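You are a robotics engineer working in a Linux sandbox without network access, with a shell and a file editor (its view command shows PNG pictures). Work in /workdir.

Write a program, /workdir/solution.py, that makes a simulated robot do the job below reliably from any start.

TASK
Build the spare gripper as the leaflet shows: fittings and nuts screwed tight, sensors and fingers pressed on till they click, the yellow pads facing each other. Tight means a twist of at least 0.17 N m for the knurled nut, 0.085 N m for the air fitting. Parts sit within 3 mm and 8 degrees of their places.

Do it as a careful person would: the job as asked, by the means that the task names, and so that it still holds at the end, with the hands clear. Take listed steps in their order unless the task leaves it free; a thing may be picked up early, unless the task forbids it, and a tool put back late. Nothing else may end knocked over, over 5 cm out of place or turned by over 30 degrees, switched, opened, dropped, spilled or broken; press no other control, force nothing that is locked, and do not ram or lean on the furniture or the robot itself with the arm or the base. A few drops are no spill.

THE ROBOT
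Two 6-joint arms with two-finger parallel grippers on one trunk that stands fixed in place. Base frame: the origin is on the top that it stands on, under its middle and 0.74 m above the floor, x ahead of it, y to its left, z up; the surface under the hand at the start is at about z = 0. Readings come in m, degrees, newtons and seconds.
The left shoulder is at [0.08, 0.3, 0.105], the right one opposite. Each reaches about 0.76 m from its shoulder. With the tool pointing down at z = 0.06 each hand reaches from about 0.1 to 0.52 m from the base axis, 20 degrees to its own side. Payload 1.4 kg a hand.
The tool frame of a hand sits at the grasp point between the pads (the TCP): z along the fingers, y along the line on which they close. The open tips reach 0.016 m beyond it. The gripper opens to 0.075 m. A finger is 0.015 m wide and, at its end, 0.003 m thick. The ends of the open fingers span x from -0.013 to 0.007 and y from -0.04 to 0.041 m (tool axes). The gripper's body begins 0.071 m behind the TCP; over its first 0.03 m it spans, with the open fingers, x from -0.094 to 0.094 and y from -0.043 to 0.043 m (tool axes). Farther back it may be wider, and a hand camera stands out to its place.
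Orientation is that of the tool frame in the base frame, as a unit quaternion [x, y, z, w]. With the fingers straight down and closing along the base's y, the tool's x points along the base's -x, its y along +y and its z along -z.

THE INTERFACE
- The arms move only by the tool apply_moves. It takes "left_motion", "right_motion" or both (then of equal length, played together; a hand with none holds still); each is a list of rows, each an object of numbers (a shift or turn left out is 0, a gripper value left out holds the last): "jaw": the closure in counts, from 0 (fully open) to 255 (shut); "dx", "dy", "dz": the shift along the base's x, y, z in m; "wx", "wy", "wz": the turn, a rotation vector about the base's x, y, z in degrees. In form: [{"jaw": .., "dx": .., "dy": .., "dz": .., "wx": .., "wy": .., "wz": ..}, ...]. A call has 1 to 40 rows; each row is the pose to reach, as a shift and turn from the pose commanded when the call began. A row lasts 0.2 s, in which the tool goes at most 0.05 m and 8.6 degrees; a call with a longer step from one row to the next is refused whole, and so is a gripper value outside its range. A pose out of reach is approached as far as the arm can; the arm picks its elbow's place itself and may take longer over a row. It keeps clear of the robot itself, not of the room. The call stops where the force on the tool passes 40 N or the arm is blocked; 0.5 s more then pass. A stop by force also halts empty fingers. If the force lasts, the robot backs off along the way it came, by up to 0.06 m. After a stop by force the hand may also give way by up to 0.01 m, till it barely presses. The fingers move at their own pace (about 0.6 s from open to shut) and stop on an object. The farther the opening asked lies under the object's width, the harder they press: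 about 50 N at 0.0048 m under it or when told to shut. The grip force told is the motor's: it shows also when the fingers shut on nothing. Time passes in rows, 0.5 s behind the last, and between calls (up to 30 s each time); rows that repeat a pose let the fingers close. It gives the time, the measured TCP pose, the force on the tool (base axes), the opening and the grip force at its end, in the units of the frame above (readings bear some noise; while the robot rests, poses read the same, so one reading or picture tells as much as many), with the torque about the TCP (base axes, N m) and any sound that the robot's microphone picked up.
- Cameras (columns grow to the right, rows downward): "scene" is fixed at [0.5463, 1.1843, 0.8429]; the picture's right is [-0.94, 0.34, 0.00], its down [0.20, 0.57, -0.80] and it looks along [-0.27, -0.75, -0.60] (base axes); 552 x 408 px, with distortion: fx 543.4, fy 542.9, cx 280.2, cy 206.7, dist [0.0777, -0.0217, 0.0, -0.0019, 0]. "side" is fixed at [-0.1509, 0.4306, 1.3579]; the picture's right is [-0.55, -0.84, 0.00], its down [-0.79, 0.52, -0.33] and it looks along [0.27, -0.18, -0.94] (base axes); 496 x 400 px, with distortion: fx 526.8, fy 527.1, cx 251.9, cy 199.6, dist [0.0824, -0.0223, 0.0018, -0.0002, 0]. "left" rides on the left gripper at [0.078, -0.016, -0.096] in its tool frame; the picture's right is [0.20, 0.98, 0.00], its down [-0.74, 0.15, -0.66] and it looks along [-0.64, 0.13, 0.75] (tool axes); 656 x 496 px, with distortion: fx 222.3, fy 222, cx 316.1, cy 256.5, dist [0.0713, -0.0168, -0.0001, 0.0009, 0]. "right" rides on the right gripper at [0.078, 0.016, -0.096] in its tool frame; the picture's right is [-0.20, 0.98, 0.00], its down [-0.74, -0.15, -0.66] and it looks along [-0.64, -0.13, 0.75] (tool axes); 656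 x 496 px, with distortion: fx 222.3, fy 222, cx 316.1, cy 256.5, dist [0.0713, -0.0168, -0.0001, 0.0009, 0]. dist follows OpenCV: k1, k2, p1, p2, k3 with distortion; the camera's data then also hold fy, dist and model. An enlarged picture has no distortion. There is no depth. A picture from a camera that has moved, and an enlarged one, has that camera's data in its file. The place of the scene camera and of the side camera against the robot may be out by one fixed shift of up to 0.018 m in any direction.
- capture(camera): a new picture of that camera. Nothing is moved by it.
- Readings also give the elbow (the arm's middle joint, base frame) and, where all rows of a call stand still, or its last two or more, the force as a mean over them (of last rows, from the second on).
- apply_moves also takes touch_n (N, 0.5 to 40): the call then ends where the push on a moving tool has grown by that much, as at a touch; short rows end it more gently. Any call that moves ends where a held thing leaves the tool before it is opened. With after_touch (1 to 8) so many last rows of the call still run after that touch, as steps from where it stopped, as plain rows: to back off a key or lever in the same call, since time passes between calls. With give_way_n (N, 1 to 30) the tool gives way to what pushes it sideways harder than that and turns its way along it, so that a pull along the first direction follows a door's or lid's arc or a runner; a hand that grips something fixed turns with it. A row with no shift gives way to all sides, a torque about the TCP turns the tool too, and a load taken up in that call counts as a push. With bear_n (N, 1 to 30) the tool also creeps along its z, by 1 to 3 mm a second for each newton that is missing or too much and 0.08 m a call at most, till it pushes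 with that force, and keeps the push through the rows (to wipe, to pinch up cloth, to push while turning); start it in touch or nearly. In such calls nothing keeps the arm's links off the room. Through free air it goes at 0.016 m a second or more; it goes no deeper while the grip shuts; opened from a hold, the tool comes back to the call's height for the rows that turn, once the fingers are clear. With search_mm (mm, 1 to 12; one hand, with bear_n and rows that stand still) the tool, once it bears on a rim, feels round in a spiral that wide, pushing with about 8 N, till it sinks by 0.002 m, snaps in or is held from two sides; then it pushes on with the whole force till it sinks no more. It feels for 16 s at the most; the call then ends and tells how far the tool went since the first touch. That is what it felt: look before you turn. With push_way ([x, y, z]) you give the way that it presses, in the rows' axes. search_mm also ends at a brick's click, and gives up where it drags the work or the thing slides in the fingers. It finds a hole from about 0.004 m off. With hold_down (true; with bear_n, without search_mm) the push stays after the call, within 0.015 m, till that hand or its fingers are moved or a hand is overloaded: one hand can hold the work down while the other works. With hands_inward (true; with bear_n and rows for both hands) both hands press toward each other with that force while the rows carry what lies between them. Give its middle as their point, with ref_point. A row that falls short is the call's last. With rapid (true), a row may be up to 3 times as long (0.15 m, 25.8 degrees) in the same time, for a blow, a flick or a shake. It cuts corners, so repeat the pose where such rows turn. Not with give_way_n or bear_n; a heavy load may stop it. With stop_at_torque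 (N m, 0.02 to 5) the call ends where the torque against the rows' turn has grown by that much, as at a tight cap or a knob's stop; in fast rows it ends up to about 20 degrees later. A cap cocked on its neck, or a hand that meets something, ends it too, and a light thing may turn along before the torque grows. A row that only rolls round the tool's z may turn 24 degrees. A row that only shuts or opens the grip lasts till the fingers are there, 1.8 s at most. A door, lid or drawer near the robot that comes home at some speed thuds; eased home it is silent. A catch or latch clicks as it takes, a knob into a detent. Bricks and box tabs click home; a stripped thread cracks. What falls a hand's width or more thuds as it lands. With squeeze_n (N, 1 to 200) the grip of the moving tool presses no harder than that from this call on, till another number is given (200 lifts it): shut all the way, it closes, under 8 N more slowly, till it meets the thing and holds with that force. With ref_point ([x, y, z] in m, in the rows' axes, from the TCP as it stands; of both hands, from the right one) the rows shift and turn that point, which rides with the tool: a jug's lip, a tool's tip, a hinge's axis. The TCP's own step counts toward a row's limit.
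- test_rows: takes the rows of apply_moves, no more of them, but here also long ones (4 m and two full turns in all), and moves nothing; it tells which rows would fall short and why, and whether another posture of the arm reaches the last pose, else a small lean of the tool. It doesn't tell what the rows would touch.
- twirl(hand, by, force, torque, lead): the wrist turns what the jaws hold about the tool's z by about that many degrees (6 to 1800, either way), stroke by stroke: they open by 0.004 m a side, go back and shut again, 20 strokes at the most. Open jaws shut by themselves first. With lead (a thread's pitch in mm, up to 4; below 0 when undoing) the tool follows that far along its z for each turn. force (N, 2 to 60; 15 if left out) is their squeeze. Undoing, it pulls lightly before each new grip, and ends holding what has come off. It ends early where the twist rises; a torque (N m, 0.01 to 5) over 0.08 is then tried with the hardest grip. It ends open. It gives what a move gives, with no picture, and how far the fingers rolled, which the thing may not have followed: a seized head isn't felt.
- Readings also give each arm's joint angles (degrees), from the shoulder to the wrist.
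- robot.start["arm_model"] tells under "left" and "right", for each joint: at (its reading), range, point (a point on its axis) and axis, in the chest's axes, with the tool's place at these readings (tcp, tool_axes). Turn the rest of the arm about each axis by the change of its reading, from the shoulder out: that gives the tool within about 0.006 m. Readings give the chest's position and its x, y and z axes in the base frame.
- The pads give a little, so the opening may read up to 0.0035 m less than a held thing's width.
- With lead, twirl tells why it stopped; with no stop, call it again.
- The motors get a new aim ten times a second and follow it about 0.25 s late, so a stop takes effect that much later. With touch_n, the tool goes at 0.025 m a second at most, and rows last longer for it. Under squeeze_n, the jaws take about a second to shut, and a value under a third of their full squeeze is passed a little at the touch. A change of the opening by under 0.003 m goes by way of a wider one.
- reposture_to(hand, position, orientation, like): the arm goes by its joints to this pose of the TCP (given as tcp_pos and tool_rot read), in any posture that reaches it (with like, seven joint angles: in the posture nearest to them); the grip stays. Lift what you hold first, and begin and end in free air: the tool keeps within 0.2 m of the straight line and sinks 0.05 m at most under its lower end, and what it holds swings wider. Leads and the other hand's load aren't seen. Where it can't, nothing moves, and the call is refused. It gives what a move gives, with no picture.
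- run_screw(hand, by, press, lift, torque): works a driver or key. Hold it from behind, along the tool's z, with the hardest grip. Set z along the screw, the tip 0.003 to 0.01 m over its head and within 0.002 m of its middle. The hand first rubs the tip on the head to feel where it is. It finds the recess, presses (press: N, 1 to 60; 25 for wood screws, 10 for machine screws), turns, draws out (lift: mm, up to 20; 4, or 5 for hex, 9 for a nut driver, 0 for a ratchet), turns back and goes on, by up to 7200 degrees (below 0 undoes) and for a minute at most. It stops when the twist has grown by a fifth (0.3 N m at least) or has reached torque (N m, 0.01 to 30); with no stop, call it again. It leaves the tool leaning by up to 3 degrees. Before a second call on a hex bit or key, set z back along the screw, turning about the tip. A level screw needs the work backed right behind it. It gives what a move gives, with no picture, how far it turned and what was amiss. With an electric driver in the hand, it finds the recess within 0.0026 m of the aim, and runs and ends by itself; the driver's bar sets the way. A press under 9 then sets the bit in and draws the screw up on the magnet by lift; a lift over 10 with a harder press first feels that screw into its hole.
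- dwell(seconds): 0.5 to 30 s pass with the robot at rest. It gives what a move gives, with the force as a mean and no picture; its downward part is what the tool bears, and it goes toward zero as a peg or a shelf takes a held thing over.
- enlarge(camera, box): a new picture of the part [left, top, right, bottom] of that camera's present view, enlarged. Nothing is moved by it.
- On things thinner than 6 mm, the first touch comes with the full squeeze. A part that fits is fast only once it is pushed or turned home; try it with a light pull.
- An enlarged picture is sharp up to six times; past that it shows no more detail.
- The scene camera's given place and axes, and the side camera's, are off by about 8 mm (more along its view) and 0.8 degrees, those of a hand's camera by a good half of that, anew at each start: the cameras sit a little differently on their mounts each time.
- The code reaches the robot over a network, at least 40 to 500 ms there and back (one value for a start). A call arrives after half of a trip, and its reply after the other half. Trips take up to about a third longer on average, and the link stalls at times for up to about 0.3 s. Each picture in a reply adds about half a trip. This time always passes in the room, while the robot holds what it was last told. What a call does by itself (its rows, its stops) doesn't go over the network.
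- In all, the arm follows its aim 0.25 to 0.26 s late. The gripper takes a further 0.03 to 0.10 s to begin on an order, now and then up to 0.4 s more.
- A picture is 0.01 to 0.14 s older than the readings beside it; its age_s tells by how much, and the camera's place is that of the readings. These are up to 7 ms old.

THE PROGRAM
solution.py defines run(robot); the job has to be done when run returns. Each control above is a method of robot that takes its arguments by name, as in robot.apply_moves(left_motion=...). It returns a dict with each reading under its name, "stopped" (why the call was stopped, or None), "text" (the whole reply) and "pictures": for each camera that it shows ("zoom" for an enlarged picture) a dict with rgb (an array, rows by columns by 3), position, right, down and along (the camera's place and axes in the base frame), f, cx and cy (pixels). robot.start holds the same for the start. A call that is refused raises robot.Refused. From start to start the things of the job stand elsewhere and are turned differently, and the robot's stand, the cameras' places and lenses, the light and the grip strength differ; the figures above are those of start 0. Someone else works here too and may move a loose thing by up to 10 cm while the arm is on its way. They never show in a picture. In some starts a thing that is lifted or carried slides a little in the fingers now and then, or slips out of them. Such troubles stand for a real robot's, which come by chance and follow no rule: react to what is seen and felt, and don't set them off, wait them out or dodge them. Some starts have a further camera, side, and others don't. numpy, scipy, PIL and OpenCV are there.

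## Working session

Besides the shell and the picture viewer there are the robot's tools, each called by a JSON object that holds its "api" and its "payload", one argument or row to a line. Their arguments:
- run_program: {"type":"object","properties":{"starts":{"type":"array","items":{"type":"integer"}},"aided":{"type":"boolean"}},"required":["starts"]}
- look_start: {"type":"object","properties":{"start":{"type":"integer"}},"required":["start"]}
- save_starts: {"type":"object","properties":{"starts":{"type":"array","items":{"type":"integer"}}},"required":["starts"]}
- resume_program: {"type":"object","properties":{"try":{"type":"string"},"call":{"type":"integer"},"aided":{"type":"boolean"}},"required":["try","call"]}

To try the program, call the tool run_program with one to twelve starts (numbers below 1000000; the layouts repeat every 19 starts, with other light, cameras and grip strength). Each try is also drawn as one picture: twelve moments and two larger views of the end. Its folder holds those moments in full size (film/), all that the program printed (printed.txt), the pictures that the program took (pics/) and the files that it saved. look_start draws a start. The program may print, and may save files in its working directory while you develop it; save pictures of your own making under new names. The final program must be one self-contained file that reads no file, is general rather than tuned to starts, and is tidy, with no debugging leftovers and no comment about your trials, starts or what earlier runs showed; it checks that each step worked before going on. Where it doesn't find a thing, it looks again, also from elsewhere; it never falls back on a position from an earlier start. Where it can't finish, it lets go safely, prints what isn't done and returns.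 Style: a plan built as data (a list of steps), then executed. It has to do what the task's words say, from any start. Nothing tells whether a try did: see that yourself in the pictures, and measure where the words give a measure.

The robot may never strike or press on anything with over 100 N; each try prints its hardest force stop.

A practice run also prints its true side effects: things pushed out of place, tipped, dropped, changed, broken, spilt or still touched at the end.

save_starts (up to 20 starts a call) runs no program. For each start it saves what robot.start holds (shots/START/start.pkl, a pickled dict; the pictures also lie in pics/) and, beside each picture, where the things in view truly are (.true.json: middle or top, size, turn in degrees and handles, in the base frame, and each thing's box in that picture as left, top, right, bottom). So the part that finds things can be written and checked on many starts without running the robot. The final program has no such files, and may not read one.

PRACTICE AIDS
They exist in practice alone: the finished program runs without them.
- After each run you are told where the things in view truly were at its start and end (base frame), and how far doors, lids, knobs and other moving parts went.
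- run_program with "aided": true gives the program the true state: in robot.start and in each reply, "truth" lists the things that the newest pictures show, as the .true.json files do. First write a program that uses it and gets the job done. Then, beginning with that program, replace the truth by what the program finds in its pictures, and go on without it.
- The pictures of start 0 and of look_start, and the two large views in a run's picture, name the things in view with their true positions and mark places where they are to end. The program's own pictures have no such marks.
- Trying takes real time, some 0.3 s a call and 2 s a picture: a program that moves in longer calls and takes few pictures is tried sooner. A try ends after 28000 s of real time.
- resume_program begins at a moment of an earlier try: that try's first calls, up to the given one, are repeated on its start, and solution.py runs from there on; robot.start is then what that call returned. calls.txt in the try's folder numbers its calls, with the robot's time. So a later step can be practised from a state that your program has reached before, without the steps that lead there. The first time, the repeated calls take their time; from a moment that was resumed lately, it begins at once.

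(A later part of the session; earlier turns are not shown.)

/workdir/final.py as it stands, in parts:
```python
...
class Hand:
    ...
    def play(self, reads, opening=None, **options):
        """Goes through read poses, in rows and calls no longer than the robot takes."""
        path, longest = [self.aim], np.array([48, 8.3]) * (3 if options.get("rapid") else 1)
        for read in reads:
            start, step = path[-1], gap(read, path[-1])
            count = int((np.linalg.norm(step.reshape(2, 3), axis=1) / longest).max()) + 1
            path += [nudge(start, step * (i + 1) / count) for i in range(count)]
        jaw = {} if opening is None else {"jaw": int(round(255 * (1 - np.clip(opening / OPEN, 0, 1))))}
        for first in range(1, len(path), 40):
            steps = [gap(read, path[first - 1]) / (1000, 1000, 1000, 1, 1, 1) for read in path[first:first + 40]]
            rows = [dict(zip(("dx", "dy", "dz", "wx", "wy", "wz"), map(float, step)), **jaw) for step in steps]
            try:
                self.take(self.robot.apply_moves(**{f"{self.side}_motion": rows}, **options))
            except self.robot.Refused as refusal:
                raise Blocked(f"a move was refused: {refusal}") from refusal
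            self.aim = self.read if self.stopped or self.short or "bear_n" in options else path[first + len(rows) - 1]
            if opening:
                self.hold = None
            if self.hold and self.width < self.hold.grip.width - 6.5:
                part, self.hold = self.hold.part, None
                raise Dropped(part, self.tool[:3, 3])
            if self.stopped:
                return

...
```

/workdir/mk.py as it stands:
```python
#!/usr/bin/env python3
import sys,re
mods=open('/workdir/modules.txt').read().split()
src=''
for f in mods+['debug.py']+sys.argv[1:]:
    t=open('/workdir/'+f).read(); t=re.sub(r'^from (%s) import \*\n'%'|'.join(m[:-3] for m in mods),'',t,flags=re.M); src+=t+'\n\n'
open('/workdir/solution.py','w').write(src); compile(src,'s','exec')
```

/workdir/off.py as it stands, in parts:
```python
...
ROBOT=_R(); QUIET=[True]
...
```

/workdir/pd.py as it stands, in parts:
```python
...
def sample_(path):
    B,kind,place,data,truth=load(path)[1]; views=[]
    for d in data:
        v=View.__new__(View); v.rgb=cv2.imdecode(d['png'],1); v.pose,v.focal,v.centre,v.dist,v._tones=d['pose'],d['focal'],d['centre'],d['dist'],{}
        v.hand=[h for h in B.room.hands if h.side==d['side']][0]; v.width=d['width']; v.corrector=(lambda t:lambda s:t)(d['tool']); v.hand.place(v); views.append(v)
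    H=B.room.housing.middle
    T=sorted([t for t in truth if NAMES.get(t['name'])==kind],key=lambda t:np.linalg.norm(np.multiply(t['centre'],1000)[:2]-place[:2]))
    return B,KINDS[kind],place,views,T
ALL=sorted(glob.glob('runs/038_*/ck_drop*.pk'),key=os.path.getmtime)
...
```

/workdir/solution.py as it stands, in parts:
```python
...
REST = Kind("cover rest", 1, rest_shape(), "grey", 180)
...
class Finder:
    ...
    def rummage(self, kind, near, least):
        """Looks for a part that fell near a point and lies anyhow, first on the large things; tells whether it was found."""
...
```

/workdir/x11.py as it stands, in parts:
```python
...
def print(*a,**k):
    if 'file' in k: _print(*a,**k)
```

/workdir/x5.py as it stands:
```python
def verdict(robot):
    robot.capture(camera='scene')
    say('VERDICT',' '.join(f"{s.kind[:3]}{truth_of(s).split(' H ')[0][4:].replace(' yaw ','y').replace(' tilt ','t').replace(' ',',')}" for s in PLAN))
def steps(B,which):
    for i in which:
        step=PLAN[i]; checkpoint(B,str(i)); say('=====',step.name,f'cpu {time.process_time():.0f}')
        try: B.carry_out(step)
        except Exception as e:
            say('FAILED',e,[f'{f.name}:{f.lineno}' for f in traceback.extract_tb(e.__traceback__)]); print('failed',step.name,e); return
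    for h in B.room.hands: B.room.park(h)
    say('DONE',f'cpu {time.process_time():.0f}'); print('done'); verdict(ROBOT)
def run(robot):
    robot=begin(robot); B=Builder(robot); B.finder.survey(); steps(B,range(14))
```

View /workdir/runs/040_start350/film.png

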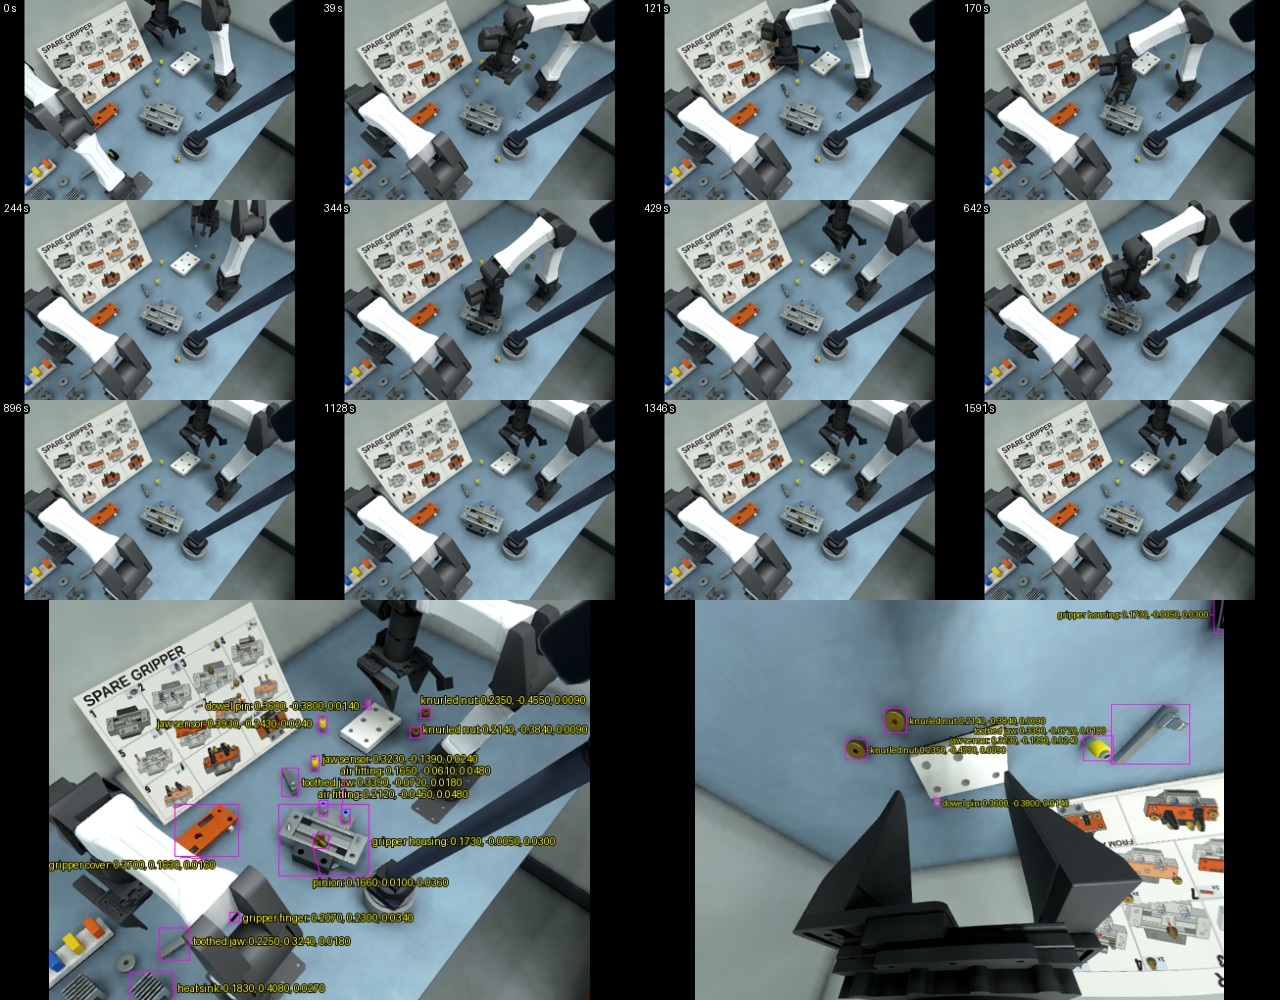

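```bash
cd /workdir && grep -h "has left the fingers" runs/0[23]*/log.txt | grep -v "'swing'\]" | sed 's/.*TROUBLE//' | sort | uniq -c; echo; grep -h "has left the fingers" runs/0[23]*/log.txt | grep "'swing'\]" | wc -l;  grep -h "left the fingers" runs/0*/printed.txt | sort | uniq -c; cat runs/040_start350/calls.txt | awk '{print $1,$2,$4}' | sed -n '140,260p' | tr '\n' ';' | sed 's/apply_moves/m/g; s/enlarge/e/g'
```

```text
      1  the cover has left the fingers in ['mount', 'fetch', 'approach', 'travel', 'swing', 'play']
      1  the cover has left the fingers in ['mount', 'fetch', 'pick', 'line', 'shift', 'play']
      1  the dowel has left the fingers in ['mount', 'fetch', 'pick', 'line', 'shift', 'play']
      1  the fitting has left the fingers in ['mount', 'fetch', 'approach', 'travel', 'swing', 'swing', 'play']
      1  the nut has left the fingers in ['mount', 'fetch', 'set_down', 'shift', 'play']
      1  the nut has left the fingers in ['mount', 'regrip']
      1  the pinion has left the fingers in ['mount', 'fetch', 'approach', 'travel', 'swing', 'swing', 'play']
      2  the rack has left the fingers in ['mount', 'fetch', 'approach', 'travel', 'swing', 'play']
      2  the rack has left the fingers in ['mount', 'fetch', 'pick', 'line', 'shift', 'play']
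      1  the rack has left the fingers in ['mount', 'fetch', 'pick', 'shift', 'play']
      1  the rack has left the fingers in ['mount', 'regrip']

83
      3 cover: the cover has left the fingers
      1 first knurled nut: the nut has left the fingers
      4 first toothed jaw: the rack has left the fingers
      1 pinion: the pinion has left the fingers
140 272.8 e;141 277.2 m;142 277.5 e;143 280.3 m;144 280.5 e;145 285.0 m;146 285.2 e;147 288.6 m;148 288.8 e;149 291.9 m;150 292.1 e;151 300.9 m;152 303.0 m;153 303.2 e;154 308.7 m;155 308.9 e;156 310.4 m;157 311.7 m;158 311.9 e;159 313.1 m;160 314.2 m;161 315.4 m;162 316.3 m;163 316.5 e;164 320.1 m;165 320.3 e;166 321.6 m;167 322.4 m;168 323.4 m;169 325.0 m;170 325.2 e;171 326.8 m;172 327.7 m;173 328.6 m;174 329.6 m;175 329.8 e;176 331.0 m;177 331.9 m;178 333.6 m;179 338.8 m;180 339.9 m;181 340.1 e;182 343.7 m;183 343.9 e;184 345.0 m;185 346.1 m;186 351.4 m;187 352.5 m;188 352.7 e;189 356.4 m;190 356.5 e;191 357.7 m;192 358.6 m;193 359.5 m;194 360.6 m;195 365.4 m;196 366.4 m;197 366.7 e;198 370.4 m;199 370.5 e;200 371.7 m;201 372.6 m;202 373.5 m;203 374.6 m;204 379.9 m;205 381.0 m;206 381.2 e;207 384.9 m;208 385.0 e;209 386.2 m;210 387.1 m;211 388.1 m;212 389.1 m;213 394.3 m;214 395.4 m;215 395.6 e;216 399.3 m;217 399.5 e;218 400.6 m;219 401.7 m;220 406.5 m;221 407.6 m;222 407.9 e;223 411.5 m;224 411.8 e;225 413.0 m;226 414.1 m;227 417.2 m;228 418.1 m;229 419.2 m;230 420.4 m;231 421.5 m;232 421.7 e;233 424.4 m;234 425.7 m;235 429.1 m;236 433.6 m;237 433.8 e;238 435.1 m;239 436.5 m;240 436.7 e;241 438.0 m;242 439.1 m;243 440.1 m;244 440.3 e;245 442.7 m;246 444.0 m;247 448.7 m;248 448.9 e;249 449.9 m;250 451.6 m;251 452.5 m;252 453.6 m;253 454.8 m;254 455.9 m;255 457.5 m;256 457.7 e;257 459.1 m;258 460.0 m;259 461.3 m;260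 461.5 e;
```

```bash
cd /workdir && cat runs/040_start350/calls.txt | awk '{print $1,$2,$4}' | sed -n '260,330p' | tr '\n' ';' | sed 's/apply_moves/m/g; s/enlarge/e/g'; echo; ls runs/040_start350/pics | grep png | tr '\n' ' ' | sed 's/.png//g; s/_zoom//g' | cut -c1-1500; ls runs/040_start350/
```

```text
260 461.5 e;261 462.8 m;262 463.9 m;263 465.0 m;264 465.9 m;265 466.3 e;266 473.1 m;267 474.2 m;268 475.3 m;269 483.0 m;270 486.4 m;271 486.6 e;272 489.0 m;273 489.2 e;274 493.3 m;275 493.5 e;276 496.3 m;277 501.5 m;278 501.7 e;279 510.6 m;280 514.2 m;281 514.4 e;282 517.2 m;283 517.4 e;284 521.3 m;285 521.5 e;286 524.1 m;287 527.1 m;288 527.3 e;289 529.4 m;290 529.5 e;291 532.6 m;292 532.8 e;293 535.1 m;294 535.3 e;295 543.8 m;296 547.8 m;297 547.9 e;298 550.7 m;299 550.9 e;300 553.3 m;301 553.5 e;302 556.2 m;303 561.9 m;304 562.2 e;305 565.8 m;306 566.1 e;307 569.6 m;308 570.0 e;309 605.1 m;310 605.3 e;311 607.6 m;312 609.0 m;313 609.2 e;314 610.4 m;315 611.3 m;316 612.2 m;317 613.1 m;318 614.0 m;319 615.1 m;320 616.1 m;321 622.1 m;322 626.9 m;323 627.1 e;324 628.5 m;325 629.8 m;326 630.9 m;327 632.1 m;328 636.8 m;329 637.0 e;330 641.8 m;
000_left 000_right 000_scene 000_side 003 005 008 010 013 015 018 020 023 026 028 031 033 036 038 041 043 046 049 053 056 058 064 071 073 079 085 096 099 104 107 112 114 119 121 127 129 135 137 146 148 151 153 155 158 160 162 166 168 170 172 175 177 180 183 186 191 193 199 204 210 213 218 220 228 230 237 240 247 249 255 257 265 271 274 278 282 291 295 300 307 309 311 314 318 320 322 325 327 329 331 335 337 339 342 344 346 349 352 362 368 371 374 376 379 381 383 386 389 391 393 396 398 400 404 406 408 411 414 424 427 437 442 453 455 458 462 464 466 468 471 473 475 478 480 482 486 488 490 494 496 498 501 503 505 509 511 514 516 518 520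 524 527 529 531 533 535 539 541 543 545 547 549 551 554 556 558 560 562 564 566 570 572 574 576 578 580 582 585 587 589 591 593 595 597 601 603 605 607 610 612 615 617 621 623 625 627 630 632 635 637 640 642 645 647 649 652 654 656 660 662 664 666 668 670 672 674 677 679 681 683 685 
calls.txt
film
film.png
pics
printed.txt
solution.py
```

```bash
cd /workdir && cat > sheet.py <<'E'
#!/usr/bin/env python3
import sys,glob,cv2,numpy as np
run,a,b,cols,w=sys.argv[1],*map(int,sys.argv[2:6])
fs=[f for f in sorted(glob.glob(f'runs/{run}/pics/*.png')) if a<=int(f.split('/')[-1].split('_')[0])<=b]
ims=[]
for f in fs:
    im=cv2.resize(cv2.imread(f),(w,w*3//4),interpolation=cv2.INTER_AREA); cv2.putText(im,f.split('/')[-1][:4],(3,14),0,0.5,(0,255,255),1); ims.append(im)
while len(ims)%cols: ims.append(0*ims[0])
cv2.imwrite('v/a.png',np.vstack([np.hstack(ims[i:i+cols]) for i in range(0,len(ims),cols)]))
E
chmod +x sheet.py; ./sheet.py 040_start350 237 295 4 300
```

```text
(no output)
```

View /workdir/v/a.png

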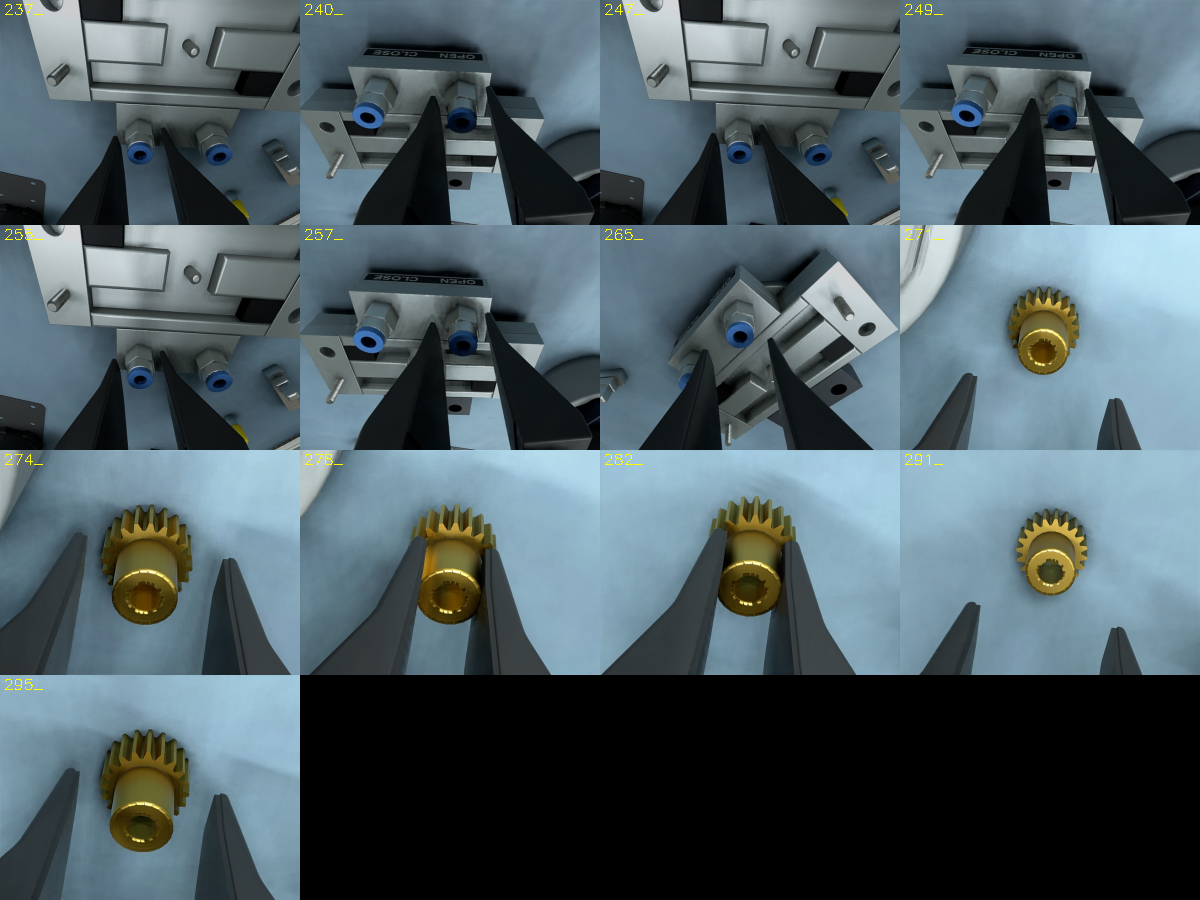

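```bash
cd /workdir && ./sheet.py 040_start350 300 352 5 250; cat runs/040_start350/pics/300_*.json | head -c 600
```

```text
{"position": [0.1099, 0.1154, 0.1519], "right": [-0.3834, 0.9235, 0.0149], "down": [0.6797, 0.2711, 0.6816], "along": [0.6254, 0.2715, -0.7316], "f": 1349.5, "cx": 412.7, "cy": 419.6, "age_s": 0.112}
```

View /workdir/v/a.png

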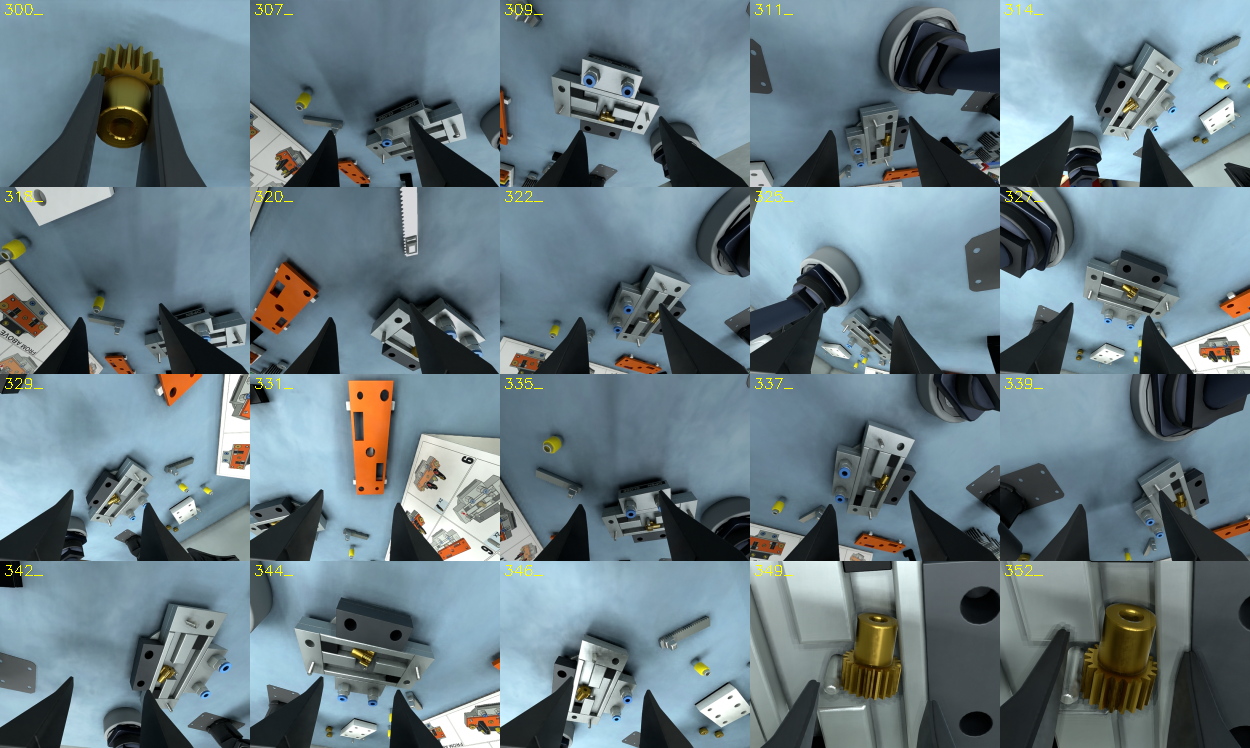

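```bash
cd /workdir && ./mk.py x5.py && mkdir -p cache && mv cache_*.npy cache/ 2>/dev/null; cat off.py; cat > t95.py <<'E'
import sys,time,os
from pd import *
QUIET[0]=False
for p in ALL[int(sys.argv[1])::2]:
    n=p.split('start')[1][:3]; i=p.split('drop')[1][:-3]; c=f'cache/cache_{n}_{i}.npy'
    if os.path.exists(c): continue
    B,kind,place,views,T=sample_(p); H=B.room.housing
    F=B.finder; F.overlook=lambda area,count: views; F.missing.append(kind); ROBOT.truths=[T]
    B.room.parts=[q for q in B.room.parts if q.kind is not REST]
    F.large=lambda:[]; print(n,i,end=' ')
    if F.rummage(kind,H.middle,0.72): np.save(c,B.room.parts[-1].at)
E
cp solution.py /tmp/sol_dev.py; (OMP_NUM_THREADS=1 python3 t95.py 0 > /tmp/a.txt 2>&1 &  OMP_NUM_THREADS=1 python3 t95.py 1 >/tmp/b.txt 2>&1 &) ; sleep 20; sed -n 1,110p vis.py; grep -n "class Stance" -A32 sight.py
```

```text
# offline: exec the built solution in this namespace
import os; os.environ['OMP_NUM_THREADS']='1'
exec(compile(open('/workdir/solution.py').read(),'solution.py','exec'),globals())
import glob
class _R: n=0; t=0; truth=None; truths=[[]]
ROBOT=_R(); QUIET=[True]
def say(*a):
    if not QUIET[0]: print(*a)
def note(*a,**k): pass
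class Pk2(Pk):
    def persistent_id(s,o):
        if type(o).__name__=='Replay': return ('robot',)
        if isinstance(o,type) and globals().get(o.__name__) is o and o.__module__=='off': return ('cls',o.__name__)
        return super().persistent_id(o)
def load(path): return Up(open(path,'rb')).load()
def unpack(r): return {**r,'pictures':{k:{**p,'rgb':cv2.imdecode(p['png'],1)} for k,p in r['pictures'].items()}}
class Replay:
    def __init__(s,i):
        d=pickle.load(open(sorted(glob.glob(f'/workdir/runs/*_start{i}/survey.pkl'))[-1],'rb')); s.start=unpack(d['start']); s.log=d['log']; s.i=0
    def __getattr__(s,name):
        def call(**kw):
            n,k,r=s.log[s.i]; s.i+=1; assert n==name,(n,name); return unpack(r)
        return call
def surveyed(i):
    R=Replay(i); B=Builder(R); views=[]
    for h in B.room.hands:
        for j in range(7):
            while R.log[R.i][0]=='apply_moves' and (j or R.log[R.i+1][0]=='apply_moves' and R.log[R.i+2][0]=='apply_moves'): h.take(R.apply_moves())
            if j==0:
                if R.log[R.i+1][0]=='apply_moves': h.take(R.apply_moves())
                h.aim=h.read; h.find_camera()
            views.append(h.look())
        h.table=table_colour(views[-7:]); h.reply=None
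    B.finder.calibrate(views); B.finder.take_stock(views,TABLE); return B
from geo import *


class View:
    """A picture with its camera: pose (camera to world), pinhole and distortion."""

    def __init__(self, picture):
        self.rgb = picture.get("rgb")
        axes = np.array([picture["right"], picture["down"], picture["along"]], float).T
        self.pose = pose(np.array(picture["position"]) * 1000, squared(axes))
        self.focal = np.array([picture["f"], picture.get("fy", picture["f"])])
        self.centre = np.array([picture["cx"], picture["cy"]])
        self.dist = np.array(picture.get("dist", np.zeros(5)), float)
        self._tones = {}

    def project(self, points):
        local = (np.asarray(points, float) - self.pose[:3, 3]) @ self.pose[:3, :3]
        xy = local[..., :2] / np.maximum(local[..., 2:], 1.0)
        r2 = np.minimum((xy ** 2).sum(-1, keepdims=True), 3.5)
        return xy * (1 + self.dist[0] * r2 + self.dist[1] * r2 ** 2) * self.focal + self.centre

    def ray(self, pixels):
        seen = xy = (np.asarray(pixels, float) - self.centre) / self.focal
        for _ in range(6):
            r2 = np.minimum((xy ** 2).sum(-1, keepdims=True), 3.5)
            xy = seen / (1 + self.dist[0] * r2 + self.dist[1] * r2 ** 2)
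        return np.concatenate([xy, np.ones_like(xy[..., :1])], -1) @ self.pose[:3, :3].T

    def hit(self, pixels, height=0.0):
        ray = self.ray(pixels)
        return self.pose[:3, 3] + ray * (height - self.pose[2, 3]) / np.minimum(ray[..., 2:], -1e-3)

    def inside(self, pixels, margin=3):
        rows, columns = self.rgb.shape[:2]
        return ((pixels >= margin) & (pixels < (columns - margin, rows - margin))).all(-1)

    def scale(self, point):
        """Pixels per mm at a point."""
        return self.focal[0] / ((point - self.pose[:3, 3]) @ self.pose[:3, 2])

    @cached_property
    def paints(self):
        return Paints(self, self.hand.table)

    def tones(self, blur=1.0):
        """Log colours in thousandths, so that contrast doesn't depend on the light."""
        if blur not in self._tones:
            smooth = cv2.GaussianBlur(self.rgb.astype(np.float32), (0, 0), blur)
            self._tones[blur] = (1000 * np.log(smooth + 0.3 * np.median(self.rgb[::4, ::4]) + 5)).astype(np.int16)
        return self._tones[blur]


def sample(image, pixels, border=cv2.BORDER_REPLICATE):
    pixels = np.asarray(pixels, np.float32)
    return cv2.remap(image, pixels[..., 0], pixels[..., 1], cv2.INTER_LINEAR, borderMode=border)


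class Shape:
    """A part as the camera sees it: edges, round walls and convex solids that hide what is behind."""

    def __init__(self, step=1.5):
        self.step = step
        self.points, self.tangents = np.zeros((0, 3)), np.zeros((0, 3))
        self.walls, self.solids, self.coat = [], [], "grey"

    def paint(self, coat):
        """Sets the paint of the solids that follow."""
        self.coat = coat
        return self

    def edge(self, points, tangents):
        self.points = np.r_[self.points, points]
        self.tangents = np.r_[self.tangents, np.broadcast_to(tangents, np.shape(points))]
        return self

    def line(self, a, b):
        a, b = np.array(a, float), np.array(b, float)
        count = max(2, int(np.linalg.norm(b - a) / self.step + 0.37))
        return self.edge(a + np.outer((np.arange(count) + 0.5) / count, b - a), unit(b - a))

    def loop(self, corners):
        for a, b in zip(corners, np.roll(corners, 1, 0)):
            self.line(a, b)
        return self

    def ring(self, radius, z, x=0.0, y=0.0):
        phi = np.linspace(0, 2 * np.pi, max(32, int(2 * np.pi * radius / self.step + 0.37)), endpoint=False)
        c, s = np.cos(phi), np.sin(phi)
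        return self.edge(np.c_[x + radius * c, y + radius * s, z + 0 * c], np.c_[-s, c, 0 * c])

    def solid(self, corners):
        hull = ConvexHull(corners)
        self.solids.append((np.array(corners, float), np.unique(hull.equations.round(6), axis=0), self.coat))
        return self

    def block(self, x0, x1, y0, y1, z0, z1, edges=""):
        """A box; edges tells which of its top, bottom and side edges show."""
        plan = [(x0, y0), (x1, y0), (x1, y1), (x0, y1)]
        top, bottom = ([(x, y, z) for x, y in plan] for z in (z1, z0))
        if "t" in edges:
            self.loop(top)
        if "b" in edges:
            self.loop(bottom)
        if "s" in edges:
            for a, b in zip(top, bottom):
                self.line(a, b)
        return self.solid(top + bottom)

    def barrel(self, radius, z0, z1, x=0.0, y=0.0, edges="s"):
        """An upright cylinder; edges as for a block."""
129:class Stance:
130-    """One way in which a kind of part rests on the table, with probe points in and around its main paints."""
131-
132-    def __init__(self, shape, coats, rest, period):
133-        self.shape, self.coats, self.rest = shape, coats, rest
134-        self.upright = rest[2, 2] > 0.9
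135-        corners = carry(rest, np.vstack([points for points, _, paint in shape.solids if paint in coats]))
136-        self.size = np.ptp(corners, axis=0)[:2].max()
137-        self.step = max(2.0, self.size / 28)
138-        self.yaws = np.arange(0, period, 6.0 if self.size > 100 else 10.0 if self.size > 50 else 15.0) if period else Z[:1]
139-        low, high, margin = corners.min(0), corners.max(0), max(1.5 * self.step, 3.5)
140-        cloud = np.random.default_rng(0).uniform(low - 2 * margin, high + 2 * margin, (20000, 3))
141-        cloud[:, 2] = high[2] - 0.8 - 5 * np.floor((high[2] - cloud[:, 2]) / 5)
142-        local = carry(inv(rest), cloud)
143-        inner = cloud[(shape.distance(local, coats) < -0.5) & (shape.distance(local + 10 * rest[2, :3]) > 0)]
144-        levels, counts = np.unique(inner[:, 2], return_counts=True)
145-        self.levels, count = levels[np.argsort(-counts)[:3]], 15 if self.size > 100 else 8 if self.size > 30 else 4
146-        around = cloud[np.abs(shape.distance(local) - 1.5 * margin) < 0.5 * margin]
147-        sector = np.argmax((around - (low + high) / 2) / (high - low + 3 * margin) @ np.array([X, Y, -X, -Y]).T, 1)
148-        self.probes = [points[np.isin(points[:, 2], self.levels)][:count * (4 if points is inner else 1)]
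149-                       for points in [inner] + [around[sector == k] for k in range(4)]]
150-
151-    def sweep(self, views, area, others, most):
152-        """Likely spots in an area (x, x, y, y) by paint alone: for each its score and a few poses."""
153-        border = int(np.linalg.norm(np.vstack(self.probes)[:, :2], axis=1).max() / self.step) + 1
154-        width, height = (int((area[i + 1] - area[i]) / self.step) + 1 for i in (0, 2))
155-        grid = np.array([[self.step, 0, area[0] - border * self.step], [0, self.step, area[2] - border * self.step], [0, 0, 1]])
156-        mean, agreed = overlay(views, self.coats, others, grid, (width + 2 * border, height + 2 * border), self.levels)
157-
158-        def paint(maps, probes, yaw):
159-            cells = (probes @ turn(Z * yaw).T / self.step).round().astype(int) + border
160-            return sum(maps[z][y:y + height, x:x + width] for (x, y, _), z in zip(cells, probes[:, 2])) / len(probes)
161-
```

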